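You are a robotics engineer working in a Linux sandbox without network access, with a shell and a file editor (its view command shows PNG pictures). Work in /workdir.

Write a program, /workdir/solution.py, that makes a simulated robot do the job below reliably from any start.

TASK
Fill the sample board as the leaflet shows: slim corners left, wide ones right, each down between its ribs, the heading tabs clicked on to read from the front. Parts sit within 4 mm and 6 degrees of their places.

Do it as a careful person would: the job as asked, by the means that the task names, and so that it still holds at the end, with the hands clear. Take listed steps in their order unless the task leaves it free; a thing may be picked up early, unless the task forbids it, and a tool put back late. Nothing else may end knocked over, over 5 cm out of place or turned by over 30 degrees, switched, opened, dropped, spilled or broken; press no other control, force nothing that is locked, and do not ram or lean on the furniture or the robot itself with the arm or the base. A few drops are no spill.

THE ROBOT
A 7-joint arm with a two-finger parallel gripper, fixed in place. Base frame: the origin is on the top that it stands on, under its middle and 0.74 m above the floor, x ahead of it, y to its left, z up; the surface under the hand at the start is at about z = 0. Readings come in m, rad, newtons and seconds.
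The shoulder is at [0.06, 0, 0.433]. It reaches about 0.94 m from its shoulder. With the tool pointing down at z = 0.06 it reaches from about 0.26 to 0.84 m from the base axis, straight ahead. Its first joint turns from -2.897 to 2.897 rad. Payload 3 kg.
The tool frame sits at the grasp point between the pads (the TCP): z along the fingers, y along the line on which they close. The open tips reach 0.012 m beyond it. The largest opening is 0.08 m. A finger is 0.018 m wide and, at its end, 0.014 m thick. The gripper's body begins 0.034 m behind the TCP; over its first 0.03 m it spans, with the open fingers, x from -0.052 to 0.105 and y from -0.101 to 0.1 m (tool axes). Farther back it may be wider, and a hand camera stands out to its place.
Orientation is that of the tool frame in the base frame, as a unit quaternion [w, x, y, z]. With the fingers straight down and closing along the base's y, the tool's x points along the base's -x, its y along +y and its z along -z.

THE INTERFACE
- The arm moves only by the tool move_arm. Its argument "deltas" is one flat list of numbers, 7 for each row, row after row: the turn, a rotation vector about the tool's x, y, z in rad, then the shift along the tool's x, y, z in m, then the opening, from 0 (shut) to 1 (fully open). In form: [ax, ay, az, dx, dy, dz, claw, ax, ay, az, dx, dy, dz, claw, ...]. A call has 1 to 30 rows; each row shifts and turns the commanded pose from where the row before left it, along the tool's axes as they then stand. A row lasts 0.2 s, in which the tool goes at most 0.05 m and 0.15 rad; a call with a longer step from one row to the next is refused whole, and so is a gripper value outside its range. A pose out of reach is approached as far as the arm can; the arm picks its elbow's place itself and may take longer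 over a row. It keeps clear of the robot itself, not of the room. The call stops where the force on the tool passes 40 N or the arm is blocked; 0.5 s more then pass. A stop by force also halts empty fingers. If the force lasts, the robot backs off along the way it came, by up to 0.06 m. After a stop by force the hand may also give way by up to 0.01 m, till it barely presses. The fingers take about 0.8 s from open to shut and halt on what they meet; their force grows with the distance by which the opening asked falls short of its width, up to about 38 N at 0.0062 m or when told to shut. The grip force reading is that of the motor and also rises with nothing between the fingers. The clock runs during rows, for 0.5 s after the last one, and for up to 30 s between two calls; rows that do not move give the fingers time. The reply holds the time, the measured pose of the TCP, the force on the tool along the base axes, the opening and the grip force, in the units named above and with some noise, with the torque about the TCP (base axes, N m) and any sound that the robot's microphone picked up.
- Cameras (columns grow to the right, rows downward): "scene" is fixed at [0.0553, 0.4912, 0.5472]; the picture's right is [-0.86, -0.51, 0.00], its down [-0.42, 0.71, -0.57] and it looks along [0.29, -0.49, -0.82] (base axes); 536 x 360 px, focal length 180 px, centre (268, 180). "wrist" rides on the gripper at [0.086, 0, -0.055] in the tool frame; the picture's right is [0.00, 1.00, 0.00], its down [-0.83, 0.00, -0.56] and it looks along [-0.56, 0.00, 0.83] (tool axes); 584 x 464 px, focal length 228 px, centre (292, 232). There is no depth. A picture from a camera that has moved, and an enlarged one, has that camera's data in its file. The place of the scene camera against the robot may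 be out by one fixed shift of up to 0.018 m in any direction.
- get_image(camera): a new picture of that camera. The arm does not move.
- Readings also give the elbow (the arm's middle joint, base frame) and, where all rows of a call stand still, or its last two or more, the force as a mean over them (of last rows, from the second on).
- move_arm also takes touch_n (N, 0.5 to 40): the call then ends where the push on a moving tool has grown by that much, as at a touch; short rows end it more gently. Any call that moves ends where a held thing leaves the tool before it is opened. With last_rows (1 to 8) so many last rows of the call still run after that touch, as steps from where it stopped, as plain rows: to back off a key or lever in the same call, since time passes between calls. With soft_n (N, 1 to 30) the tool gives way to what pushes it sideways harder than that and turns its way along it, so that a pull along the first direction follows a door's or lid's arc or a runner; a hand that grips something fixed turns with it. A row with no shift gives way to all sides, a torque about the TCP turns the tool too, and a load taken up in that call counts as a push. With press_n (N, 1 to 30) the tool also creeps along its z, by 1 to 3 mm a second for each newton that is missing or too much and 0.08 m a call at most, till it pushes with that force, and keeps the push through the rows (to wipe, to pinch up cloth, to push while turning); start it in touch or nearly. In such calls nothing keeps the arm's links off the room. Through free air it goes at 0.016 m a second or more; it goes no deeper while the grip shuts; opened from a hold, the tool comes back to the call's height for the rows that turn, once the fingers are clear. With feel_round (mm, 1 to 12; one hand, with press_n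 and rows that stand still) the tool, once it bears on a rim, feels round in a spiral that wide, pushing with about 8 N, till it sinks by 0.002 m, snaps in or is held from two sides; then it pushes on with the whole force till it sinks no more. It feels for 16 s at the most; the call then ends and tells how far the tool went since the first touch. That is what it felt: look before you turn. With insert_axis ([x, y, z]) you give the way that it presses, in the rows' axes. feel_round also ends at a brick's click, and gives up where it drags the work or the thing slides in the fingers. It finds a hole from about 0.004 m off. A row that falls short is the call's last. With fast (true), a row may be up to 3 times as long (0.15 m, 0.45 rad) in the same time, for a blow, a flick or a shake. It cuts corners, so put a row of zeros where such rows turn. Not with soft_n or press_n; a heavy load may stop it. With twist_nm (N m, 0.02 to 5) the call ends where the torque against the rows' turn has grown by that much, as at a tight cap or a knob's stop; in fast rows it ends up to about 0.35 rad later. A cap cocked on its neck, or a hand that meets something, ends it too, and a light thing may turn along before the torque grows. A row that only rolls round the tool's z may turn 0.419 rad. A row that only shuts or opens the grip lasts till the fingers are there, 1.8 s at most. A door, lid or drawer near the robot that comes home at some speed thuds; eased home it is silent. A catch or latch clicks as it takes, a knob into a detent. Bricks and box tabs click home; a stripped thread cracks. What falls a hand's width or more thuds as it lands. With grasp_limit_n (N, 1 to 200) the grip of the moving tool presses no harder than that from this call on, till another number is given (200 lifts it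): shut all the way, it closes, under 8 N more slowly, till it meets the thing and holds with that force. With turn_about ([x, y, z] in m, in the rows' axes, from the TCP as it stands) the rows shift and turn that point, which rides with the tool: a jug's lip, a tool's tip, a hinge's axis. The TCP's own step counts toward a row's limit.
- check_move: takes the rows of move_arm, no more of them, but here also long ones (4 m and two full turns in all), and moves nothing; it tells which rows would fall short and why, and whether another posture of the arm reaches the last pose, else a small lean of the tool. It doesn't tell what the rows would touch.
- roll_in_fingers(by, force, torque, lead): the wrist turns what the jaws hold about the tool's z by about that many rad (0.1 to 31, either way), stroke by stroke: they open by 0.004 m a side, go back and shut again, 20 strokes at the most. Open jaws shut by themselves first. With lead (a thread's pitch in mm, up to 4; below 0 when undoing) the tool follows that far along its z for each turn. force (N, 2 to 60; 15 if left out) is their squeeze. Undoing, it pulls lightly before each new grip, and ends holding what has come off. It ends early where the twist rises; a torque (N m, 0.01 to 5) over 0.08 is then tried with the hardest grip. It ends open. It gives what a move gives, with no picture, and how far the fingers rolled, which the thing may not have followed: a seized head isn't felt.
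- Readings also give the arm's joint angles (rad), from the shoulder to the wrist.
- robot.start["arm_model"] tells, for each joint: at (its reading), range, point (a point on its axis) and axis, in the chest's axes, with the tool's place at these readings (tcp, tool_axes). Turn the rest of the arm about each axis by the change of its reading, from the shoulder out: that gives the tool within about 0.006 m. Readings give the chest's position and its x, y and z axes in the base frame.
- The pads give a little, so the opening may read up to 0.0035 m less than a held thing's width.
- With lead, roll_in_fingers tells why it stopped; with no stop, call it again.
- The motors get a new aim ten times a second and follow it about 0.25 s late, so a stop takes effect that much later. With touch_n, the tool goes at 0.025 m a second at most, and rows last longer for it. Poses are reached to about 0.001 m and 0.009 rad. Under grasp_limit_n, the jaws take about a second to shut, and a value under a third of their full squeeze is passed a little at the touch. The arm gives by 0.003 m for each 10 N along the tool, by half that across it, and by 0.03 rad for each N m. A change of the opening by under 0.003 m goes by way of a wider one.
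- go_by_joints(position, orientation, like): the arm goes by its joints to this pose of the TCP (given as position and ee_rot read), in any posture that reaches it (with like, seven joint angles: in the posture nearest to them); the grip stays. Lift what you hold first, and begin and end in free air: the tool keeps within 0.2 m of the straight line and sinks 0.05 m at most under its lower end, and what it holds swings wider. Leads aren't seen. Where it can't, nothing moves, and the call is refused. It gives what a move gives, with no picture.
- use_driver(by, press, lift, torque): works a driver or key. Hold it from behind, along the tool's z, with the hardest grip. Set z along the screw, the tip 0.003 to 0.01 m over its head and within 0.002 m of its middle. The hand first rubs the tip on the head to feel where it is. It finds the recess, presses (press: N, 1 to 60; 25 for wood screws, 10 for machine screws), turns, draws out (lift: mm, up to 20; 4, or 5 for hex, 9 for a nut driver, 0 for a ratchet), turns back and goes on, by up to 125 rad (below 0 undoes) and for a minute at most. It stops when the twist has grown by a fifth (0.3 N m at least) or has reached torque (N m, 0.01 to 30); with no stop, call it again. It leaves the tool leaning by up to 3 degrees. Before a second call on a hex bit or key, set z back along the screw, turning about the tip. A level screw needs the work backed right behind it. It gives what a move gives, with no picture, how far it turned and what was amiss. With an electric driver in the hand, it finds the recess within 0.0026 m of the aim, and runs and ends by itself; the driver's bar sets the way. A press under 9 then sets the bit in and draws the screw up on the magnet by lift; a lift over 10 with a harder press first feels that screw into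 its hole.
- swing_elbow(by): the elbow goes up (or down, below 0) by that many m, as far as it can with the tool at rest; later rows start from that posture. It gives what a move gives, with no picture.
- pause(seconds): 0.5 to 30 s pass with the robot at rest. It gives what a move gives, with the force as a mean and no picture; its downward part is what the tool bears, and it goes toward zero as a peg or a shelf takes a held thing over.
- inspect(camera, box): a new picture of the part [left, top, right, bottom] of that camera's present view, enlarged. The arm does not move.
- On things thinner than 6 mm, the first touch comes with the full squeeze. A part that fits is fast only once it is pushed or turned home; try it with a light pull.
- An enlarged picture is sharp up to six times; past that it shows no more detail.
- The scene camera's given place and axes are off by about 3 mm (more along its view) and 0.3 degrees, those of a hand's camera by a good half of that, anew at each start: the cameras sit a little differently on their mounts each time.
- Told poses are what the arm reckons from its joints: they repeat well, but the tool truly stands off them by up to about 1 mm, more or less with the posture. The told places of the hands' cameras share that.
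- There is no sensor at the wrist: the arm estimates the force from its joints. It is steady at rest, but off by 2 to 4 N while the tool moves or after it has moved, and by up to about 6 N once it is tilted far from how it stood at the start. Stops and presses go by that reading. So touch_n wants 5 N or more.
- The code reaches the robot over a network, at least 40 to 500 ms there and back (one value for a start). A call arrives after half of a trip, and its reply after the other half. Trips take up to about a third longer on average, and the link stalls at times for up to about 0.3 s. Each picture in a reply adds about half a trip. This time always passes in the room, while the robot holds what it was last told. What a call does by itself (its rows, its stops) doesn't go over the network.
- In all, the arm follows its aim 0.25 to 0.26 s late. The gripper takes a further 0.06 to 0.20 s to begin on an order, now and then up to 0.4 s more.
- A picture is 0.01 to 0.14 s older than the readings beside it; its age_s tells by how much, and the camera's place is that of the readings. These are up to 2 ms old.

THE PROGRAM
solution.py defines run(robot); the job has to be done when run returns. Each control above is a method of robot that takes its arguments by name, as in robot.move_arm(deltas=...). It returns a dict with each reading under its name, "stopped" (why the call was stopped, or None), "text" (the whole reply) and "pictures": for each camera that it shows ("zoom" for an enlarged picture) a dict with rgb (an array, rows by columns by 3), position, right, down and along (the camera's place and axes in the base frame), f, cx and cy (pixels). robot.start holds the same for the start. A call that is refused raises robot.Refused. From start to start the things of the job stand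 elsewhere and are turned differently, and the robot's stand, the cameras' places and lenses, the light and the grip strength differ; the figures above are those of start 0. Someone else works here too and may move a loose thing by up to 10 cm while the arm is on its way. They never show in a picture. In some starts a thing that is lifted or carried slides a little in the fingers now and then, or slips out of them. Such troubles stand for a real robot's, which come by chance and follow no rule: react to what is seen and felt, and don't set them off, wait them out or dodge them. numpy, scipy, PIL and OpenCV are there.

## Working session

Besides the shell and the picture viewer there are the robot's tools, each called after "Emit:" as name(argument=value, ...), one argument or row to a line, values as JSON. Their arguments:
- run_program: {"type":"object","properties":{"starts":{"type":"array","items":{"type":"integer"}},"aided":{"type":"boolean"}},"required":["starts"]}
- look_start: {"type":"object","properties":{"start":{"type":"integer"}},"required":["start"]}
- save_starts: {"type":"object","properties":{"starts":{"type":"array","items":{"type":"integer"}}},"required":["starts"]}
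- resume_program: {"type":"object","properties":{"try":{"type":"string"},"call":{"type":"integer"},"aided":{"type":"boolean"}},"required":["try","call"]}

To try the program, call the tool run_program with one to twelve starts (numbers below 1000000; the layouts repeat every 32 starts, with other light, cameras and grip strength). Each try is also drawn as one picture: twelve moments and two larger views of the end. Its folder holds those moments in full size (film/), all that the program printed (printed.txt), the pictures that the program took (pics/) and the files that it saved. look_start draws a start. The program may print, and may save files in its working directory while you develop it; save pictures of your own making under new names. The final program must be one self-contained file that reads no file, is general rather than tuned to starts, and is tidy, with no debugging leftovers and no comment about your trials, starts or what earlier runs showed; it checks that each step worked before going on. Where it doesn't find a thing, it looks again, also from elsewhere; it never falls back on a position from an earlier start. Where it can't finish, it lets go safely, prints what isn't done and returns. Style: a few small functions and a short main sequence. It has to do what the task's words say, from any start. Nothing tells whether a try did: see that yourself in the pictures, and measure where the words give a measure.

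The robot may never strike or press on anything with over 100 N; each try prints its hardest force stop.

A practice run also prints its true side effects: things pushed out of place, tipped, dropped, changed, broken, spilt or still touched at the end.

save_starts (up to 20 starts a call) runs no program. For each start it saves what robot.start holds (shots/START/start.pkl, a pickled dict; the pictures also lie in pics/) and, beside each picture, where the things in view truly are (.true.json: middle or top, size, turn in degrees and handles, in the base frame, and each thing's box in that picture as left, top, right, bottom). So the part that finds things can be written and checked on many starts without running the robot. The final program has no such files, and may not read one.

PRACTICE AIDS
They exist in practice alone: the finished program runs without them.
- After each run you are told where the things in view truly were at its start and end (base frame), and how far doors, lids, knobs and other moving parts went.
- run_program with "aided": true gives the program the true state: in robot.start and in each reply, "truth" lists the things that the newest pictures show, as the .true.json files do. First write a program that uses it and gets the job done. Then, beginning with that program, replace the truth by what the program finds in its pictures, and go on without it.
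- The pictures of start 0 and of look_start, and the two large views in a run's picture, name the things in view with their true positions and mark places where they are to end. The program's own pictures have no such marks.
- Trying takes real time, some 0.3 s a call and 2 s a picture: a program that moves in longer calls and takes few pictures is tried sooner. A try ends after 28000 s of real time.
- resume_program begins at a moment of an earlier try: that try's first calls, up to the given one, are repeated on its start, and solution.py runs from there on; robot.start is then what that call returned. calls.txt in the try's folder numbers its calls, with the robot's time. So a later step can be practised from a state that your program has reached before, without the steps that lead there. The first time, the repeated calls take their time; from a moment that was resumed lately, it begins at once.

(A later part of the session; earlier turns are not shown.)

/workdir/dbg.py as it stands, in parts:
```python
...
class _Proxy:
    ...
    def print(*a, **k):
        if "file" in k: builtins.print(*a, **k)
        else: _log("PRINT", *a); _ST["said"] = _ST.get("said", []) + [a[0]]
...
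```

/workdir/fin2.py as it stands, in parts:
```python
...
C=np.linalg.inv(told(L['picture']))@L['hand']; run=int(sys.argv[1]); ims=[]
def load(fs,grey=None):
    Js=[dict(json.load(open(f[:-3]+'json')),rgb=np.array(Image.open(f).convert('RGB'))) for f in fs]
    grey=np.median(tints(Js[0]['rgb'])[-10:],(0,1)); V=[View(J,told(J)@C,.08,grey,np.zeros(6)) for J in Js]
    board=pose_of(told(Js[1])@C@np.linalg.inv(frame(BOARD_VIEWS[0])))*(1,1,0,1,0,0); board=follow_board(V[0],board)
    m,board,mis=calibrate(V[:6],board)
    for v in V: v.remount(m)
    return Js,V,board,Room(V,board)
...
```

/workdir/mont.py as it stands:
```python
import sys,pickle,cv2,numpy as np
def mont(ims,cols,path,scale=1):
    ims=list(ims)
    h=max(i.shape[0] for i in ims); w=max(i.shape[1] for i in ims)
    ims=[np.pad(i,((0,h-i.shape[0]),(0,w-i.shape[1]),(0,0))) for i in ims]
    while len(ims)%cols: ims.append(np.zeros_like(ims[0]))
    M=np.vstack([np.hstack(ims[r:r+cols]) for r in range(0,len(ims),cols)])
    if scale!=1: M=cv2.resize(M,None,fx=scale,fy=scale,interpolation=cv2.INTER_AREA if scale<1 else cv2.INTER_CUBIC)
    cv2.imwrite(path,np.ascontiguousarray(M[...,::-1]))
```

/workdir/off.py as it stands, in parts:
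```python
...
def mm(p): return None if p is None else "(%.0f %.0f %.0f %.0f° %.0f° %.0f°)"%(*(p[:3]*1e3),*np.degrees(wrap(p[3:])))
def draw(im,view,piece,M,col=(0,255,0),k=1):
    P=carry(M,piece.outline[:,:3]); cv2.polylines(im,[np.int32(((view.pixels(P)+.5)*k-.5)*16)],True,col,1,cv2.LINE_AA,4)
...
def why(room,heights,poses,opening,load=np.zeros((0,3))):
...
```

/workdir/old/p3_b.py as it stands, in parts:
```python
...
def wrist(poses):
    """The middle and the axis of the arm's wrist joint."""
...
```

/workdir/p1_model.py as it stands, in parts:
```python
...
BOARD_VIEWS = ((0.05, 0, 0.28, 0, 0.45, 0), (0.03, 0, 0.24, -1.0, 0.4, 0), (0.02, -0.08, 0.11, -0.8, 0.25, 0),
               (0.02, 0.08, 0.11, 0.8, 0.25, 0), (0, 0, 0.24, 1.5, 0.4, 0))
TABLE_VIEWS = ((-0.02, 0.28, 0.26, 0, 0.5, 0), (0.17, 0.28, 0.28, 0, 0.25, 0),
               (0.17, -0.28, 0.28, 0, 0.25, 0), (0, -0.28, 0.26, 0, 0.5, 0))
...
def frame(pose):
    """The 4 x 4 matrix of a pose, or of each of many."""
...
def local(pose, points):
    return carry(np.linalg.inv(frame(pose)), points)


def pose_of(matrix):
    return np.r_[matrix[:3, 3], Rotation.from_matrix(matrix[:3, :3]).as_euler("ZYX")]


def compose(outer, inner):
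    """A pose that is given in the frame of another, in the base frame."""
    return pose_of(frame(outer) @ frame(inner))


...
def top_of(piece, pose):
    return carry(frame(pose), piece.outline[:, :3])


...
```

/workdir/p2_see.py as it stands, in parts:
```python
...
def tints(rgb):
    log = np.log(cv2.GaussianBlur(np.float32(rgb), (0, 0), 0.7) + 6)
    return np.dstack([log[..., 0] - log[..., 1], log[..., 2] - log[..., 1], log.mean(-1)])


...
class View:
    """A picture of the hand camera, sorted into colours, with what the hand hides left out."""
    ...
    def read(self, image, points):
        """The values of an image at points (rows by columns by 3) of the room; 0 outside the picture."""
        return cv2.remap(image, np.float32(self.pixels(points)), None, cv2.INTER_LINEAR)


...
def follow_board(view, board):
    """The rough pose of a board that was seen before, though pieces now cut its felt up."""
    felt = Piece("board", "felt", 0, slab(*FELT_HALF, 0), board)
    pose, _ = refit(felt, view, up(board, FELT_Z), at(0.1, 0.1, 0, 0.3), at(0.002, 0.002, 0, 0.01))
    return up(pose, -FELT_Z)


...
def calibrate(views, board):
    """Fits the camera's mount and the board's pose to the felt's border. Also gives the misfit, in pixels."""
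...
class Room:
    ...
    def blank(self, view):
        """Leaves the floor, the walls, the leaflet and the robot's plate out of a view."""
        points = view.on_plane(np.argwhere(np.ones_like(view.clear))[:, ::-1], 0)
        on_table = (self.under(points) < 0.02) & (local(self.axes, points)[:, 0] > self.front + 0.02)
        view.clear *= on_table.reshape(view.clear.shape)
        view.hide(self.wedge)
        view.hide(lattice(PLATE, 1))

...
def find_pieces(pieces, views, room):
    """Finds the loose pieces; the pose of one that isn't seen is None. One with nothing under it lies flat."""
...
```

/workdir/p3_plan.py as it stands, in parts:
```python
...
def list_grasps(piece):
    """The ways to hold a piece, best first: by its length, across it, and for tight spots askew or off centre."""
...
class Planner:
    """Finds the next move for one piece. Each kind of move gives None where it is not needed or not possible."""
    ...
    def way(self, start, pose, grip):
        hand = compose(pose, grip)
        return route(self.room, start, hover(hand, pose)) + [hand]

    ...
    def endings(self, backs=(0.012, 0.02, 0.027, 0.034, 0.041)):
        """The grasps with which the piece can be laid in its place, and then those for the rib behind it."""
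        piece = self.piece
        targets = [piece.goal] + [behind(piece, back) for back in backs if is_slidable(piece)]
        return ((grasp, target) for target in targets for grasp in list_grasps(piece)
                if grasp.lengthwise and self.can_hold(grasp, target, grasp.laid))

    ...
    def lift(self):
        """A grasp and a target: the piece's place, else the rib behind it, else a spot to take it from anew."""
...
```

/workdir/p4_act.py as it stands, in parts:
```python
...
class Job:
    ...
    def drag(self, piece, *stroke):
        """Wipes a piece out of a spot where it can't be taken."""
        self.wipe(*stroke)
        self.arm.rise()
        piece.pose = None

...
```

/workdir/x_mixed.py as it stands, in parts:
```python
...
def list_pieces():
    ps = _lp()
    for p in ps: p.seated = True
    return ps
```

```bash
cd /workdir && cat p4_act.py; cat off.py; cat build.sh
```

```text
# ---------------------------------------------------------------- acting

class Trouble(Exception):
    """A step has not worked."""


class Arm:
    """Moves the hand through poses, always counting from where it was last measured."""

    def __init__(self, robot):
        self.robot, self.opening, self.clicked = robot, 0.08, False
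        self.note(robot.start)

    def note(self, reply):
        self.reply, self.width = reply, reply["gripper_width"]
        self.clicked |= "heard: snap" in reply["text"] or "heard: click" in reply["text"]
        tool = np.eye(4)
        tool[:3, :3], tool[:3, 3] = Rotation.from_quat(np.roll(reply["ee_rot"], -1)).as_matrix(), reply["position"]
        self.hand = tool @ FLIP
        self.pose = pose_of(self.hand)

    def is_at(self, pose, gap=0.008):
        miss = self.pose - pose
        return not self.reply["stopped"] and np.linalg.norm(miss[:3]) < gap and abs(wrap(miss[3])) < 0.06

    def attempt(self, poses, step=0.04, **options):
        """Goes as far along the poses as it can."""
        way = refine([self.pose, *poses], step, 0.125)
        tools = frame(way) @ FLIP
        steps = np.linalg.inv(tools[:-1]) @ tools[1:]
        turns, claws = Rotation.from_matrix(steps[:, :3, :3]).as_rotvec(), np.full(len(steps), self.opening / 0.08)
        rows = np.c_[turns, steps[:, :3, 3], claws]
        for first in range(0, len(rows), 30):
            self.note(self.robot.move_arm(deltas=rows[first:first + 30].ravel().tolist(), **options))
            if self.reply["stopped"] or "out of reach" in self.reply["text"]:
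                break

    def insist(self, arrived):
        if not arrived:
            raise Trouble((self.reply["stopped"] or "the arm fell short").split(";")[0])

    def go(self, poses, **options):
        self.attempt(poses, **options)
        if not self.reply["stopped"] and not self.is_at(poses[-1], 0.003):  # after a push, the arm has to unbend first
            self.attempt(poses[-1:], **options)
        self.insist(self.is_at(poses[-1]))

    def hop(self, room, pose):
        """Goes to a pose near by, by the joints: straight moves would wind the elbow out."""
        joints = postures(room, pose[None])
        if joints is None:
            raise Trouble("a pose is out of reach")
        orientation = np.roll(Rotation.from_matrix((frame(pose) @ FLIP)[:3, :3]).as_quat(), 1)
        try:
            self.note(self.robot.go_by_joints(position=pose[:3].tolist(), orientation=orientation.tolist(),
                                              like=joints[0].tolist()))
        except self.robot.Refused as refusal:
            raise Trouble("the arm finds no way") from refusal
        self.insist(self.is_at(pose))

    def travel(self, room, end, opening=None):
        """Takes the route to a pose; the fingers take a new opening on the way, in the open."""
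        first, *middle, last, _ = route(room, self.pose, end)
        for leg in (refine([self.pose, first], 0.07, 0.6), [*middle, *refine([last, end], 0.07, 0.6)]):
            for pose in leg:
                if np.abs(frame(pose) - self.hand).max() > 0.003:
                    self.hop(room, pose)
            if opening not in (None, self.opening):
                self.grip(opening)

    def press(self, force, shift=at()):
        """Presses straight down, slowly moving by a shift meanwhile."""
        way, down = np.linspace(self.pose, self.pose + shift, 5)[1:], -(self.hand @ FLIP)[2, :3]
        self.attempt(way, step=0.002, press_n=force, insert_axis=down.tolist())

    def rise(self, height=0.03):
        self.go([up(self.pose, height)], step=0.015)

    def feel_for(self, level):
        """Circles outward, pressing down, till the hand sinks to a level; tells whether it did."""
        spiral = [at()] * 2 + [r * at(np.cos(a), np.sin(a)) for r, count in ((0.0017, 6), (0.0034, 12), (0.005, 16))
                               for a in np.arange(count) * 2 * np.pi / count]
        for shift in np.diff(spiral, axis=0):
            if self.pose[2] - level < 0.0018 or self.clicked:
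                break
            self.press(10, shift)
        return -0.004 < self.pose[2] - level < 0.0025

    def grip(self, opening):
        self.opening = opening
        self.note(self.robot.move_arm(deltas=[0] * 6 + [opening / 0.08]))

    def is_holding(self):
        return self.opening == 0 and self.width > 0.005

    def release(self):
        if self.is_holding():
            self.grip(min(self.width + 0.009, 0.08))


class Job:
    """What is known of the place, and the steps that are taken in it."""

    def __init__(self, robot):
        self.arm, self.room, self.pieces = Arm(robot), None, list_pieces()
        self.grey, self.mount, self.home, self.barred = None, np.zeros(6), None, []

    def look(self):
        picture = self.arm.robot.get_image(camera="wrist")["pictures"]["wrist"]
        if self.grey is None:  # the gripper's grey body fills the picture's last rows
            self.grey = np.median(tints(picture["rgb"])[-10:], (0, 1))
        return View(picture, self.arm.hand, self.arm.width, self.grey, self.mount)

    def look_from(self, pose):
        """Looks from a pose, or from as little farther out as the folded arm needs."""
        gaps = (gap for gap in np.arange(0, 0.15, 0.01)
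                if postures(self.room, outward(pose, gap - 0.015)[None]) is not None)
        self.arm.travel(self.room, outward(pose, next(gaps, 0)), 0.08)
        return self.look()

    def find_board(self):
        """Finds the board from above and calibrates the camera on it; gives its pose and the views."""
        for y in (0.05, 0.18, -0.08):
            first = self.look_from(at(0.38, y, 0.34, pitch=0.45))
            board = follow_board(first, self.room.board) if self.room else spot_board(first)
            if board is not None:
                views = [first] + [self.look_from(compose(board, pose)) for pose in BOARD_VIEWS]
                self.mount, board, misfit = calibrate(views, board)
                if misfit < 0.3:
                    return board, views
        raise Trouble("the board was not found")

    def survey(self, shift=0.0):
        """Finds the board, the room and the loose pieces; checks the others once all are in or the board has moved."""
        board, views = self.find_board()
        views += [self.look_from(compose(board, at(shift) + pose)) for pose in TABLE_VIEWS]
        for view in views:
            view.remount(self.mount)
        shifted = self.room and np.hypot(*(board - self.room.board)[:2]) > 0.01
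        self.room, self.home = Room(views, board), self.home if self.room else board
        for view in views:
            self.room.blank(view)
        all_in = all(piece.seated for piece in self.pieces)
        for piece in self.pieces:
            piece.goal = compose(board, piece.slot)
            if piece.seated and (all_in or shifted):
                piece.seated = is_seen_home(piece, self.pieces, views)
        find_pieces(self.pieces, views, self.room)

    def recheck(self, piece, expected):
        """Measures a piece from close by, and sees whether one on the table shows its face."""
        view = self.look()
        piece.pose, score = refit(piece, view, expected, at(0.015, 0.015, 0, 0.2), FLAT)
        if score < 0.3:
            piece.pose = None
            raise Trouble(f"the {piece.name} is not where it was")
        if not shows_face(piece, view) and piece.pose[2] == 0:
            piece.lie = "over"

    def pick(self, piece, grasp):
        """Takes hold of a piece and lifts it; gives False if a close look shows that a new plan is needed."""
        planned, lie = piece.pose, piece.lie
        self.arm.travel(self.room, hover(compose(planned, grasp.pose), planned), grasp.opening)
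        self.recheck(piece, planned)
        if apart(piece, piece.pose, planned) > 0.008 or piece.lie != lie:
            return False
        hand = compose(piece.pose, grasp.pose)
        self.arm.attempt([up(hand, 0.02), hand], touch_n=8)
        self.arm.insist(np.linalg.norm((self.arm.pose - hand)[:3]) < (0.003 if planned[2] == 0 else 0.007))
        self.arm.grip(0)
        if not -0.005 < self.arm.width - grasp.width < grasp.opening - grasp.width - 0.006:
            self.arm.grip(grasp.opening)
            raise Trouble(f"the fingers missed the {piece.name}")
        self.arm.go([hover(hand, piece.pose)], step=0.015)
        return True

    def check_carry(self, piece, grasp):
        """Sees whether the piece still sits in the fingers as it was taken, and the board is still in its place."""
        view, in_hand = self.look(), np.linalg.inv(frame(grasp.held))
        slide, score = refit(piece, view, at(), at(0.015), at(0.001),
                             lambda shifts: self.arm.hand @ frame(shifts) @ in_hand)
        if score < 0.3 or abs(slide[0]) > 0.0055:
            raise Trouble(f"the {piece.name} has slid in the fingers")
        view.hide(carry(self.arm.hand @ in_hand, rim_points(piece)))
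        if not self.barred and not shows_board(view, self.room, self.pieces):
            raise Trouble("the board has been moved")

    def seat(self, piece, hand):
        """Lowers the hand till the piece is in its slot or clicks onto its pegs; tells whether it went home."""
        self.arm.clicked = False
        self.arm.attempt([up(hand, -0.0005)], step=0.0015, touch_n=8)
        sunk = self.arm.feel_for(hand[2])
        if piece.text and sunk and not self.arm.clicked:
            self.arm.press(25)
        return sunk or self.arm.clicked

    def put(self, piece, grasp, target):
        """Brings the held piece to rest at a target."""
        hand = compose(target, grasp.laid)
        self.arm.travel(self.room, hover(hand, target))
        if target[2] > 0:
            self.check_carry(piece, grasp)
        self.arm.attempt([up(hand, 0.011)], touch_n=8)
        if target is not piece.goal:
            self.arm.attempt([up(hand, 0.0005)], touch_n=8)
        elif not self.seat(piece, hand):
            self.arm.go([hover(hand, target)], step=0.015)
            raise Trouble(f"the {piece.name} does not go into its place")

    def take_back(self, piece, grasp):
        """Brings the held piece to rest where it lay."""
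        hand = compose(piece.pose, grasp.pose)
        self.arm.travel(self.room, hover(hand, piece.pose))
        self.arm.attempt([up(hand, 0.0005)], touch_n=8)

    def leave(self, piece, grasp, target):
        """Lets go of a piece and sees how it lies."""
        self.arm.release()
        self.arm.go([hover(self.arm.pose, target)], step=0.015)
        turned = grasp.laid is not grasp.held
        if turned and not piece.text:
            self.arm.rise()
            piece.pose, piece.lie = stood_up(piece, target), "standing"
            return
        piece.seated, piece.lie = target is piece.goal, "up" if turned else piece.lie
        self.recheck(piece, target)
        if piece.seated and apart(piece, piece.pose, target) > 0.0065:
            piece.pose = None  # the board may have crept

    def move(self, piece, grasp, target):
        """Picks and puts. A pose at which that goes wrong is barred from later plans, unless the piece just fell."""
        aim = compose(piece.pose, grasp.pose)
        try:
            if self.pick(piece, grasp):
                aim, piece.pushes = compose(target, grasp.laid), 0
                self.put(piece, grasp, target)
                self.leave(piece, grasp, target)
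        except Trouble as trouble:
            if "left the tool" not in str(trouble):
                self.barred.append(aim)
            if self.arm.is_holding():
                self.take_back(piece, grasp)
            raise

    def wipe(self, first, last, opening):
        """Shifts a piece with a fingertip on its top."""
        self.arm.travel(self.room, up(first, 0.03), opening)
        self.arm.attempt([up(first, 0.01)])
        self.arm.attempt([up(first, -0.008)], step=0.002, touch_n=6)
        for _ in range(3):  # a jolt may stop the stroke
            self.arm.press(8)
            x, y, _, turn = (last - self.arm.pose)[:4]
            self.arm.press(8, at(x, y, 0, wrap(turn)))
            if not self.arm.reply["stopped"]:
                break

    def push_home(self, piece, first, last, opening):
        """Wipes a piece that lies at or behind its place into it."""
        piece.pushes += 1
        self.wipe(first, last, opening)
        piece.seated = self.seat(piece, last)
        piece.pose = piece.goal if piece.seated else None
        self.arm.go([up(last, 0.03)], step=0.015)

    def drag(self, piece, *stroke):
        """Wipes a piece out of a spot where it can't be taken."""
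        self.wipe(*stroke)
        self.arm.rise()
        piece.pose = None

    def topple(self, piece, *way):
        """Tips a standing corner over."""
        self.arm.travel(self.room, way[0], TOPPLE_OPENING)
        self.arm.go(way[1:], touch_n=12)
        piece.pose = None

    def tow(self, piece, first, last):
        """Draws the board along by a pair of its pegs, with that edge just off the table."""
        self.barred.append(first)
        self.arm.travel(self.room, up(first, 0.03), TOW_OPENING)
        self.arm.go([first], step=0.004, touch_n=8)
        self.arm.grip(0)
        if abs(self.arm.width - PEG_SPAN) < 0.005:
            self.arm.attempt([up(first, 0.003), up(last, 0.003), up(last, 0.001)], step=0.004, touch_n=25)
        self.arm.grip(TOW_OPENING)
        self.arm.rise()
        piece.pose = None

    def advance(self, piece):
        """Makes the next move for a piece; gives False if there is none."""
        if piece.lie != "up":  # its odd poses are easier to get to from above
            self.arm.travel(self.room, compose(self.room.board, BOARD_VIEWS[0]))
        planner = Planner(self.room, self.pieces, piece, self.arm.pose, self.barred)
        for find, make in ((lambda: planner.tow(self.home), self.tow), (planner.topple, self.topple),
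                           (planner.turn, self.move), (planner.push, self.push_home),
                           (planner.lift, self.move), (planner.drag, self.drag)):
            if plan := find():
                make(piece, *plan)
                return True
        return False

    def let_go(self):
        """Sets down whatever the hand may hold, and raises the hand."""
        if self.arm.is_holding():
            self.arm.attempt([up(self.arm.pose, 0.016 - self.arm.pose[2])], touch_n=8)
        self.arm.release()
        self.arm.attempt([up(self.arm.pose, max(0.085 - self.arm.pose[2], 0))], step=0.015)

    def settle(self, piece):
        """Works on a piece till it is in its place, looking round afresh after any trouble."""
        self.barred.clear()
        for _ in range(18):
            try:
                for shift in (0, 0.03, -0.03):
                    if piece.pose is None:
                        self.survey(shift)
                if piece.pose is None or piece.seated:
                    return
                if not self.advance(piece):
                    if not self.barred:
                        return
                    self.barred.clear()
            except Trouble as trouble:
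                print(f"Trying again: {trouble}.")
                self.let_go()
                piece.pose = None

    def fill(self):
        """Always works on the first piece in the leaflet's order that is not in its place and can be helped."""
        stuck = set()
        for _ in range(2 * len(self.pieces)):
            if piece := next((piece for piece in self.pieces if not piece.seated and piece not in stuck), None):
                self.settle(piece)
                if not piece.seated:
                    stuck.add(piece)


def run(robot):
    job = Job(robot)
    try:
        job.survey()
        for _ in range(3):
            job.fill()
            job.survey()
            if all(piece.seated for piece in job.pieces):
                break
    except Trouble as trouble:
        print(f"Stopped: {trouble}.")
        job.let_go()
    left = [piece.name for piece in job.pieces if not piece.seated]
    print("Not done: " + ", ".join(left) if left else "The board is filled.")
import pickle,glob,numpy as np,cv2,time,sys
from mont import mont
for f in sorted(glob.glob('p[0-9]_*.py')): exec(compile(open(f).read(),f,'exec'))
np.set_printoptions(suppress=True,linewidth=200)
def mm(p): return None if p is None else "(%.0f %.0f %.0f %.0f° %.0f° %.0f°)"%(*(p[:3]*1e3),*np.degrees(wrap(p[3:])))
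def draw(im,view,piece,M,col=(0,255,0),k=1):
    P=carry(M,piece.outline[:,:3]); cv2.polylines(im,[np.int32(((view.pixels(P)+.5)*k-.5)*16)],True,col,1,cv2.LINE_AA,4)
SHOW=np.array([(220,190,130),(120,170,170),(0,0,0),(255,255,255),(255,230,0),(110,50,20),(255,0,0),(0,200,0),(0,0,255),(255,120,0)],np.uint8)
def labim(v): return (SHOW[v.label]*(.5+.5*v.clear[...,None])+np.array([60,0,60])*(1-v.clear[...,None])).astype(np.uint8)
class Rec:
    def __init__(s,run,start):
        D=pickle.load(open(f'runs/{run:03d}_start{start}/rec.pkl','rb')); s.D=D
        s.looks={r['pic']:r for r in D['rec'] if r['kind']=='look'}; s.fits={r['pic']:r for r in D['rec'] if r['kind']=='refit'}
        s.surveys=[r for r in D['rec'] if r['kind']=='survey']
    def mount(s,i): return ([r for r in s.surveys if r['pic']<i] or s.surveys)[-1 if i>s.surveys[0]['pic'] else 0]['mount']
    def view(s,i,mount=None): L=s.looks[i]; return View(L['picture'],L['hand'],L['width'],s.D['grey'],s.mount(i) if mount is None else mount)
    def rgb(s,i): return s.looks[i]['picture']['rgb']
    def job(s,k=0,find=False,n=10):
        S=s.surveys[k]; job=Job.__new__(Job); job.mount=S['mount']; job.ids=list(range(S['pic']-n+1,S['pic']+1)); job.views=V=[s.view(i,S['mount']) for i in job.ids]
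        job.room=Room(V,S['board']); job.pieces=list_pieces()
        for v in V: job.room.blank(v)
        for p,q,t in zip(job.pieces,S['poses'],S.get('seated',[0]*18)): p.goal=compose(S['board'],p.slot); p.pose=q; p.seated=t
        if find:
            find_pieces(job.pieces,V,job.room)
        class FakeArm:
            pose=at(.4,0,.1,0,.3); barred=[]
            def reaches(s,p): return True
        job.arm=FakeArm(); return job
    def crop(s,i,k=2,half=100,lab=False):
        v=s.view(i); F=s.fits[i]; p={p.name:p for p in list_pieces()}[F['piece']]
        im=cv2.resize(labim(v) if lab else s.rgb(i),None,fx=k,fy=k,interpolation=cv2.INTER_CUBIC)
        if F['true'] is not None: draw(im,v,p,frame(F['true']*(1,1,1,1,0,0)),(0,255,0),k)
        draw(im,v,p,F['M'],(255,0,255),k)
        c=np.int32(v.pixels(carry(F['M0'],np.array([[.028,.028,.01]] if not p.text else [[0,0,.01]])))[0]*k); h=half*k
        return cv2.copyMakeBorder(im,h,h,h,h,cv2.BORDER_CONSTANT)[c[1]:c[1]+2*h,c[0]:c[0]+2*h]
    def overlay(s,job,j,k=1,lab=False):
        v=job.views[j]; im=cv2.resize(labim(v) if lab else s.rgb(job.ids[j]),None,fx=k,fy=k,interpolation=cv2.INTER_CUBIC)
        for p in job.pieces:
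            if p.pose is not None: draw(im,v,p,frame(p.pose),(255,0,255),k)
        return im
def height_map(room,pieces,without=None): return room.heights_with(pieces,without)
def why(room,heights,poses,opening,load=np.zeros((0,3))):
    way=refine(poses,.02,.2)
    for i,pose in list(enumerate(way))[::-1]:
        for n,pts in [(f'hand{k}',lattice(b,.02)) for k,b in enumerate(HAND)]+[(f'fing{k}',lattice(b,.006)) for k,b in enumerate(fingers(opening))]+[('load',load)]:
            P=carry(frame(pose),pts)
            if not is_free(room,heights,P):
                k=(P[:,2]-room.under(P,heights)).argmin(); return f'{n} {i}/{len(way)} '+(f'{P[k].round(3)} h={room.under(P,heights)[k]:.3f}' if P[k,2]<room.under(P,heights)[k] else 'plate')
    J=postures(room,way)
    if J is None:
        for pose in way[::-1]:
            if postures(room,pose[None]) is None:
                if postures(None,pose[None]) is not None: return f'walls at {mm(pose)}'
                q=solve_arm(pose[None])[0][0]; ok=np.isfinite(q).all(-1)&(np.abs(q[:,4])<1.7)
                if not ok.any(): return f'no ik {mm(pose)}'
                q=q[ok]; ex=np.maximum(JOINT_RANGE[:,0]-q,q-JOINT_RANGE[:,1]); b=ex.max(1).argmin()
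                return f'joint {ex[b].argmax()+1} {q[b].round(2)} at {mm(pose)}'
    if np.abs(np.diff(J[:,3:],axis=0)).max()>=.7: return 'jump'
    return 'ok'
def explain(job,p,target,sl=slice(0,30)):
    room=job.room; H=height_map(room,job.pieces); O=height_map(room,[q for q in job.pieces if q is not p])
    for g in list_grasps(p)[sl]:
        h=compose(p.pose,g.pose); a=why(room,H,route(room,job.arm.pose,hover(h,p.pose))+[h],g.opening)
        h2=compose(target,g.held); trip=[hover(h,p.pose)]+route(room,hover(h,p.pose),hover(h2,target))+[h2]
        print('     ',mm(g.pose),a,'|',why(room,O,trip,g.opening,local(g.held,rim_points(p))))
#!/bin/bash
cd /workdir
if [ "$1" = final ]; then cat p[0-9]_*.py > solution.py; else cat p[0-9]_*.py dbg.py $1 > solution.py; fi
python -c "import ast;ast.parse(open('solution.py').read())" && wc -l solution.py
```

```bash
cd /workdir && python fin2.py 35 117 131 200 301 413
```

```text
117 leaflet 1 mm, board 1 mm, tabs 1.5mm/0.3° 1.6mm/-1.1° 1.8mm/0.9° | The board is filled. 
131 leaflet 1 mm, board 0 mm, tabs 1.3mm/-0.6° 1.3mm/-0.9° 2.0mm/-0.6° | the held thing left the tool. The board is filled. 
200 leaflet 2 mm, board 0 mm, tabs 1.4mm/-0.9° 1.4mm/0.3° 1.8mm/0.0° | the wide brown corner is not where it was. Not done: wide brown corner 
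301 leaflet 2 mm, board 23 mm, tabs 18.5mm/-5.2° 18.5mm/-9.5° 8.0mm/4.6° | The board is filled. 
413 leaflet 294 mm, board 91 mm, tabs 0.0mm/0.0° 20.1mm/-1.7° 5.7mm/0.0° | The board is filled. 
```

View /workdir/v/a.png

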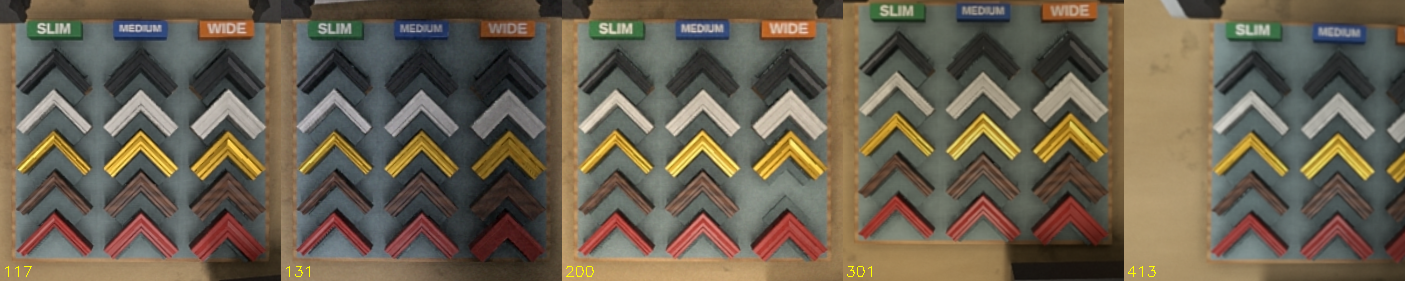

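```bash
cd /workdir && tail -45 runs/035_start413/calls.txt | cut -c1-170; ls runs/035_start413/pics | sort -n | tail -26 | grep png; ls runs/035_start413/pics | sort -n | grep png | head -14
```

```text
542 693.5 s go_by_joints
543 694.5 s go_by_joints
544 694.5 s get_image
545 696.1 s go_by_joints
546 697.4 s go_by_joints
547 698.1 s go_by_joints
548 698.2 s get_image
549 699.3 s go_by_joints
550 700.4 s go_by_joints
551 701.6 s go_by_joints
552 702.5 s go_by_joints
553 702.5 s get_image
554 703.7 s go_by_joints
555 705.2 s go_by_joints
556 706.3 s go_by_joints
557 706.3 s get_image
558 707.6 s go_by_joints
559 709.1 s go_by_joints
560 710.4 s go_by_joints
561 711.2 s go_by_joints
562 711.3 s get_image
563 712.7 s go_by_joints
564 713.8 s go_by_joints
565 714.9 s go_by_joints
566 714.9 s get_image
567 716.5 s go_by_joints
568 718.0 s go_by_joints
569 719.4 s go_by_joints
570 720.8 s go_by_joints
571 721.5 s go_by_joints
572 721.6 s get_image
573 722.8 s go_by_joints
574 723.8 s go_by_joints
575 724.8 s go_by_joints
576 724.9 s get_image
577 726.2 s go_by_joints
578 728.5 s go_by_joints
579 730.5 s go_by_joints
580 732.5 s go_by_joints
581 733.5 s go_by_joints
582 733.6 s get_image
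583 735.3 s go_by_joints
584 736.5 s go_by_joints
585 737.5 s go_by_joints
586 737.5 s get_image
574_wrist.png
582_wrist.png
587_wrist.png
593_wrist.png
597_wrist.png
602_wrist.png
606_wrist.png
611_wrist.png
615_wrist.png
621_wrist.png
625_wrist.png
632_wrist.png
636_wrist.png
000_scene.png
000_wrist.png
004_wrist.png
009_wrist.png
015_wrist.png
019_wrist.png
025_wrist.png
030_wrist.png
036_wrist.png
040_wrist.png
045_wrist.png
050_wrist.png
059_wrist.png
074_wrist.png
```

```bash
cd /workdir && cat > t55.py <<'E'
import sys; sys.argv=['x','35']
exec(open('fin2.py').read().split('for s in sys.argv')[0])
for s in (301,413):
    d=f'runs/035_start{s}'; fs=[f for f in sorted(glob.glob(d+'/pics/*wrist.png'),key=lambda f:int(f.split('/')[-1].split('_')[0])) if not f.endswith('000_wrist.png')]
    for part in (fs[:10],fs[-10:]):
        Js=[dict(json.load(open(f[:-3]+'json')),rgb=np.array(Image.open(f).convert('RGB'))) for f in part]
        grey=np.median(tints(Js[0]['rgb'])[-10:],(0,1)); V=[View(J,told(J)@C,.08,grey,np.zeros(6)) for J in Js]
        print(s,[mm(pose_of(told(Js[k+1])@C@np.linalg.inv(frame(BOARD_VIEWS[k])))) for k in range(5)])
        b=pose_of(told(Js[1])@C@np.linalg.inv(frame(BOARD_VIEWS[0])))*(1,1,0,1,0,0); b2=follow_board(V[0],b)
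        m,b3,mis=calibrate(V[:6],b2); print('  ',mm(b),mm(b2),mm(b3),mis)
E
python t55.py
```

```text
301 ['(303 245 0 -1° -0° 0°)', '(305 246 -0 -1° -0° 0°)', '(304 245 -0 -1° -0° 0°)', '(302 245 -0 -1° 0° 0°)', '(301 243 -0 -1° 0° -0°)']
   (303 245 0 -1° 0° 0°) (303 245 0 -1° 0° 0°) (302 243 0 -1° 0° 0°) 0.07239137208123324
301 ['(298 247 -0 -1° -0° 0°)', '(300 246 -0 -1° -0° -0°)', '(300 247 0 -1° -0° -0°)', '(297 247 0 -2° 0° -0°)', '(297 247 -0 -1° 0° 0°)']
   (298 247 -0 -1° 0° 0°) (278 246 0 -1° 0° 0°) (279 244 0 -1° 0° 0°) 0.1037705143996219
413 ['(328 123 -0 -0° -0° 0°)', '(331 122 -0 -0° -0° -0°)', '(329 123 0 -0° -0° 0°)', '(327 122 -0 -0° -0° -0°)', '(327 122 0 0° 0° 0°)']
   (328 123 -0 -0° 0° 0°) (331 126 0 1° 0° 0°) (329 124 0 1° 0° 0°) 0.11970520408809847
413 ['(330 129 0 1° -0° 0°)', '(330 128 0 1° -0° 0°)', '(330 128 0 1° -0° 0°)', '(328 126 0 1° 0° -0°)', '(328 126 -0 1° -0° 0°)']
   (330 129 0 1° 0° 0°) (330 223 0 -0° 0° 0°) (332 216 0 -0° 0° 0°) 0.3536616198958783
```

```bash
cd /workdir && cat > t56.py <<'E'
import sys; sys.argv=['x','35']
exec(open('fin2.py').read().split('for s in sys.argv')[0])
d='runs/035_start200'; fs=[f for f in sorted(glob.glob(d+'/pics/*wrist.png'),key=lambda f:int(f.split('/')[-1].split('_')[0])) if not f.endswith('000_wrist.png')]
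print(len(fs))
for i,f in enumerate(fs):
    J=json.load(open(f[:-3]+'json')); print(i,f.split('/')[-1][:3],mm(pose_of(told(J)@C)),end=' | ' if i%3<2 else '\n') if i>40 else None
E
python t56.py
```

```text
108
41 305 (240 171 62 -46° 17° 0°)
42 313 (239 171 63 -47° 17° 0°) | 43 326 (516 668 59 -152° 17° 0°) | 44 337 (380 52 340 0° 25° 0°)
45 342 (408 299 280 -1° 26° 0°) | 46 346 (389 299 240 -59° 23° 0°) | 47 348 (377 219 110 -47° 14° 0°)
48 353 (379 379 110 45° 15° 0°) | 49 356 (357 299 240 85° 23° 0°) | 50 360 (343 578 260 -1° 29° 0°)
51 364 (532 574 280 -1° 14° 0°) | 52 373 (520 15 280 -1° 14° 0°) | 53 377 (351 19 259 -1° 29° 0°)
54 384 (511 51 60 48° 0° 0°) | 55 392 (335 205 60 44° 0° 0°) | 56 397 (335 205 59 44° -0° 0°)
57 406 (371 674 60 43° 0° 0°) | 58 416 (385 204 60 44° -0° -0°) | 59 422 (385 205 60 43° 0° 0°)
60 428 (442 -89 60 46° 0° 0°) | 61 436 (435 203 60 44° -0° 0°) | 62 442 (436 203 59 44° 0° -0°)
63 450 (532 -118 57 -98° 0° 0°) | 64 463 (527 -74 58 -91° -0° 0°) | 65 472 (526 -75 57 -2° -0° 0°)
66 482 (498 403 57 -1° -0° 0°) | 67 487 (499 403 56 -2° 0° 0°) | 68 495 (592 593 59 -69° 17° -0°)
69 509 (150 480 60 89° 18° 0°) | 70 515 (152 505 57 -1° -0° 0°) | 71 524 (496 295 57 -1° 0° 0°)
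72 529 (497 294 57 -1° -0° -0°) | 73 538 (607 11 56 91° -0° 0°) | 74 553 (550 0 57 89° 0° -0°)
75 561 (552 3 57 -1° 0° 0°) | 76 569 (494 187 57 -1° 0° 0°) | 77 575 (494 187 57 -1° 0° 0°)
78 580 (381 52 340 -0° 25° -0°) | 79 585 (409 298 280 -1° 26° 0°) | 80 588 (390 299 240 -59° 23° 0°)
81 591 (377 219 111 -47° 14° 0°) | 82 594 (379 379 110 44° 14° -0°) | 83 597 (358 298 240 85° 23° 0°)
84 602 (343 579 260 -1° 29° -0°) | 85 606 (533 574 280 -1° 14° -0°) | 86 615 (519 14 280 -1° 14° -0°)
87 619 (350 18 260 -2° 29° -0°) | 88 623 (381 52 340 -0° 26° -0°) | 89 627 (409 299 280 -1° 26° 0°)
90 630 (390 299 240 -59° 23° 0°) | 91 633 (378 219 110 -47° 14° 0°) | 92 637 (380 379 110 44° 14° 0°)
93 640 (358 299 240 85° 23° 0°) | 94 645 (343 579 260 -1° 29° -0°) | 95 649 (533 574 279 -1° 14° 0°)
96 657 (520 14 280 -1° 14° 0°) | 97 661 (350 18 260 -1° 29° 0°) | 98 665 (381 52 340 -0° 26° -0°)
99 669 (409 297 280 -1° 26° 0°) | 100 674 (390 299 240 -58° 23° 0°) | 101 677 (378 219 110 -47° 14° 0°)
102 681 (379 379 109 44° 14° -0°) | 103 684 (358 298 240 85° 23° -0°) | 104 688 (342 579 260 -1° 29° 0°)
105 692 (532 574 279 -1° 14° -0°) | 106 700 (520 15 280 -1° 14° -0°) | 107 704 (350 18 260 -2° 29° -0°)
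```

View /workdir/runs/035_start200/film.png

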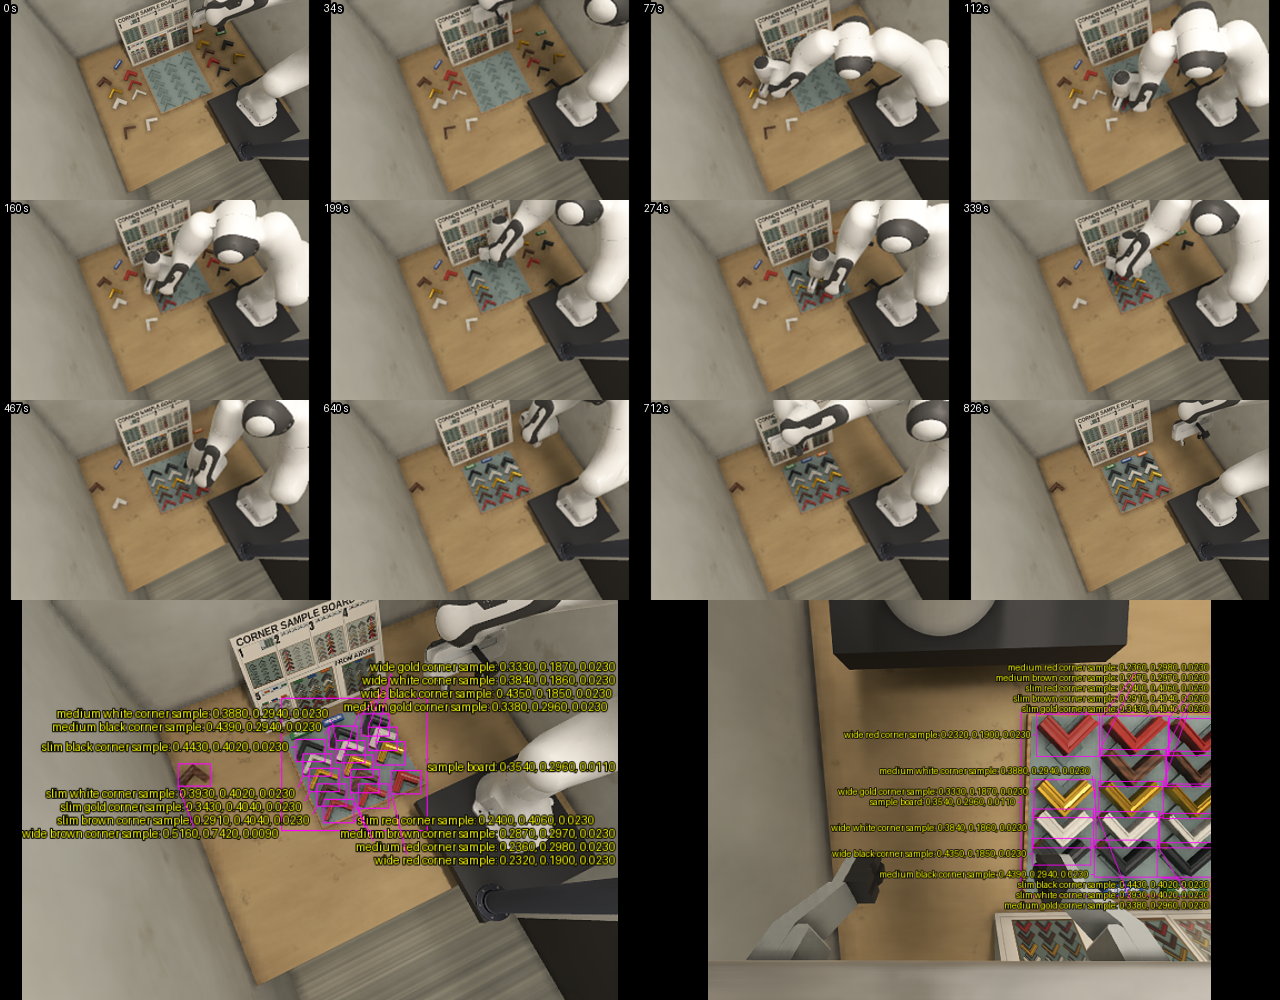

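```bash
cd /workdir && cat > t56.py <<'E'
import sys; sys.argv=['x','35']
exec(open('fin2.py').read().split('for s in sys.argv')[0])
d='runs/035_start200'; fs=[f for f in sorted(glob.glob(d+'/pics/*wrist.png'),key=lambda f:int(f.split('/')[-1].split('_')[0])) if not f.endswith('000_wrist.png')]
Js,V,b,room=load(fs[78:88]); P=list_pieces()
for v in V: room.blank(v)
for p in P: p.goal=compose(b,p.slot); p.seated=p.name!='wide brown corner'
find_pieces(P,V,room); p=P[11]; print(mm(b),p.name,mm(p.pose),p.lie,room.left,room.back,mm(room.axes), local(room.axes,top_of(p,p.pose)).round(3))
pickle.dump((room,P),open('/tmp/s200.pkl','wb'))
pl=Planner(room,P,p,compose(b,BOARD_VIEWS[0]),[])
print('endings',len(list(pl.endings())),'take',sum(map(pl.can_take,list_grasps(p))),'drag',pl.drag())
from collections import Counter
for g in list_grasps(p)[:0]: pass
c=Counter(why(room,pl.heights,pl.way(pl.start,p.pose,g.pose)[-2:],g.opening).split(' ')[0] for g in list_grasps(p)); print(c)
ims=[]
for j in (6,7):
    im=Js[j]['rgb'].copy(); draw(im,V[j],p,frame(p.pose)); ims.append(im)
mont(ims,2,'v/a.png')
E
python t56.py
```

```text
(356 296 0 -1° 0° 0°) wide brown corner (546 734 0 118° 0° 0°) up 0.7951465818183923 0.7472957837211721 (0 0 0 0° 0° 0°) [[0.548 0.733 0.017]
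 [0.517 0.791 0.015]
 [0.498 0.781 0.015]
 [0.518 0.742 0.015]
 [0.479 0.721 0.015]
 [0.49  0.702 0.017]]
endings 0 take 5 drag None
Counter({'hand0': 1346, 'hand1': 118, 'ok': 34, 'no': 30, 'fing2': 9, 'fing0': 8, 'joint': 3})
```

View /workdir/v/a.png

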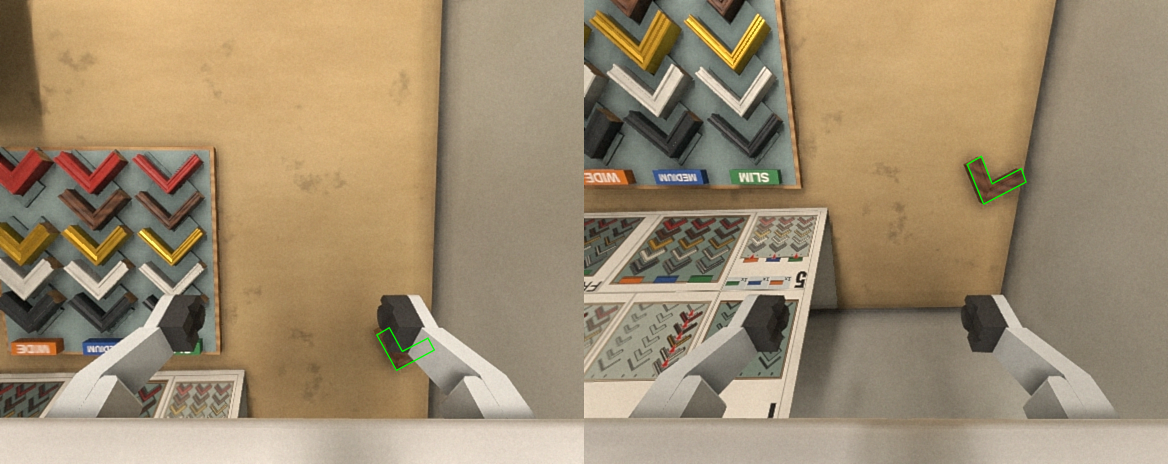

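```bash
cd /workdir && cat > t56.py <<'E'
import sys; sys.argv=['x','35']
exec(open('fin2.py').read().split('for s in sys.argv')[0])
d='runs/035_start200'; fs=[f for f in sorted(glob.glob(d+'/pics/*wrist.png'),key=lambda f:int(f.split('/')[-1].split('_')[0])) if not f.endswith('000_wrist.png')]
Js,V,b,room=load(fs[44:54]); P=list_pieces()
for v in V: room.blank(v)
for i,p in enumerate(P): p.goal=compose(b,p.slot); p.seated=i<11
find_pieces(P,V,room); p=P[11]; print(mm(b),p.name,mm(p.pose),p.lie,room.left,room.back,mm(room.axes), local(room.axes,top_of(p,p.pose)).round(3))
pickle.dump((room,P),open('/tmp/s200.pkl','wb'))
pl=Planner(room,P,p,compose(b,TABLE_VIEWS[3]),[])
print('endings',len(list(pl.endings())),'take',sum(map(pl.can_take,list_grasps(p))),'drag',pl.drag(),'lift',pl.lift())
from collections import Counter
for g in list_grasps(p):
    w=pl.way(pl.start,p.pose,g.pose)
    if why(room,pl.heights,w[-2:],g.opening)=='ok': print(mm(g.pose),g.lengthwise,why(room,pl.heights,w,g.opening),'|',why(room,pl.others,w[-3:],g.width,local(g.held,pl.rim)))
E
python t56.py
```

```text
(356 296 0 -1° 0° 0°) wide brown corner (546 736 0 121° 0° 0°) up 0.7954165841791353 0.7469248153292056 (0 0 0 0° 0° 0°) [[0.548 0.734 0.017]
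 [0.515 0.791 0.015]
 [0.496 0.78  0.015]
 [0.518 0.742 0.015]
 [0.48  0.719 0.015]
 [0.492 0.7   0.017]]
endings 140 take 0 drag None lift None
(10 60 18 104° 32° 0°) False jump | load 8/9 [0.493 0.795 0.002] h=2.000
(10 50 18 104° 40° 0°) False jump | load 8/9 [0.495 0.793 0.002] h=2.000
(10 61 18 104° 40° 0°) False jump | load 8/9 [0.493 0.795 0.002] h=2.000
(10 50 18 104° 46° 0°) False jump | load 8/9 [0.495 0.793 0.002] h=2.000
(10 61 18 104° 46° 0°) False jump | load 8/9 [0.493 0.795 0.002] h=2.000
(9 60 18 119° 32° 0°) False jump | load 8/9 [0.473 0.793 0.002] h=2.000
(9 49 18 119° 40° 0°) False jump | ok
(9 60 18 119° 40° 0°) False jump | load 8/9 [0.473 0.793 0.002] h=2.000
(9 50 18 119° 46° 0°) False jump | ok
(9 61 18 119° 46° 0°) False jump | load 8/9 [0.473 0.793 0.002] h=2.000
(9 59 18 130° 32° 0°) False jump | ok
(9 49 18 130° 40° 0°) False jump | ok
(9 60 18 130° 40° 0°) False jump | ok
(8 49 18 130° 46° 0°) False joint 6 [ 1.04  1.04 -0.07  1.84  0.   -0.52 -3.06] at (452 581 88 -126° 45° 0°) | ok
(8 60 18 130° 46° 0°) False joint 6 [ 1.04  1.04 -0.07  1.84  0.   -0.52 -3.06] at (452 581 88 -126° 45° 0°) | ok
(-5 61 18 90° 40° 0°) False jump | ok
(-5 61 18 90° 46° 0°) False jump | ok
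(-5 45 18 104° 32° 0°) False jump | ok
(-5 56 18 104° 32° 0°) False jump | ok
(-5 46 18 104° 40° 0°) False jump | ok
(-5 57 18 104° 40° 0°) False jump | ok
(-6 46 18 104° 46° 0°) False jump | ok
(-6 57 18 104° 46° 0°) False jump | ok
(-5 41 18 119° 32° 0°) False jump | ok
(-5 52 18 119° 32° 0°) False jump | ok
(-5 42 18 119° 40° 0°) False jump | ok
(-5 53 18 119° 40° 0°) False jump | ok
(-5 42 18 119° 46° 0°) False jump | ok
(-5 53 18 119° 46° 0°) False jump | ok
(-3 49 18 130° 32° 0°) False jump | ok
(-4 50 18 130° 40° 0°) False jump | ok
(-4 50 18 130° 46° 0°) False joint 6 [ 1.04  1.04 -0.07  1.84  0.   -0.52 -3.06] at (452 581 88 -126° 45° 0°) | ok
(23 57 18 119° 40° 0°) False jump | load 8/9 [0.463 0.797 0.002] h=2.000
(23 68 18 119° 40° 0°) False jump | load 8/9 [0.459 0.801 0.002] h=2.000
(23 57 18 119° 46° 0°) False jump | load 8/9 [0.463 0.797 0.002] h=2.000
(23 68 18 119° 46° 0°) False jump | load 8/9 [0.459 0.801 0.002] h=2.000
```

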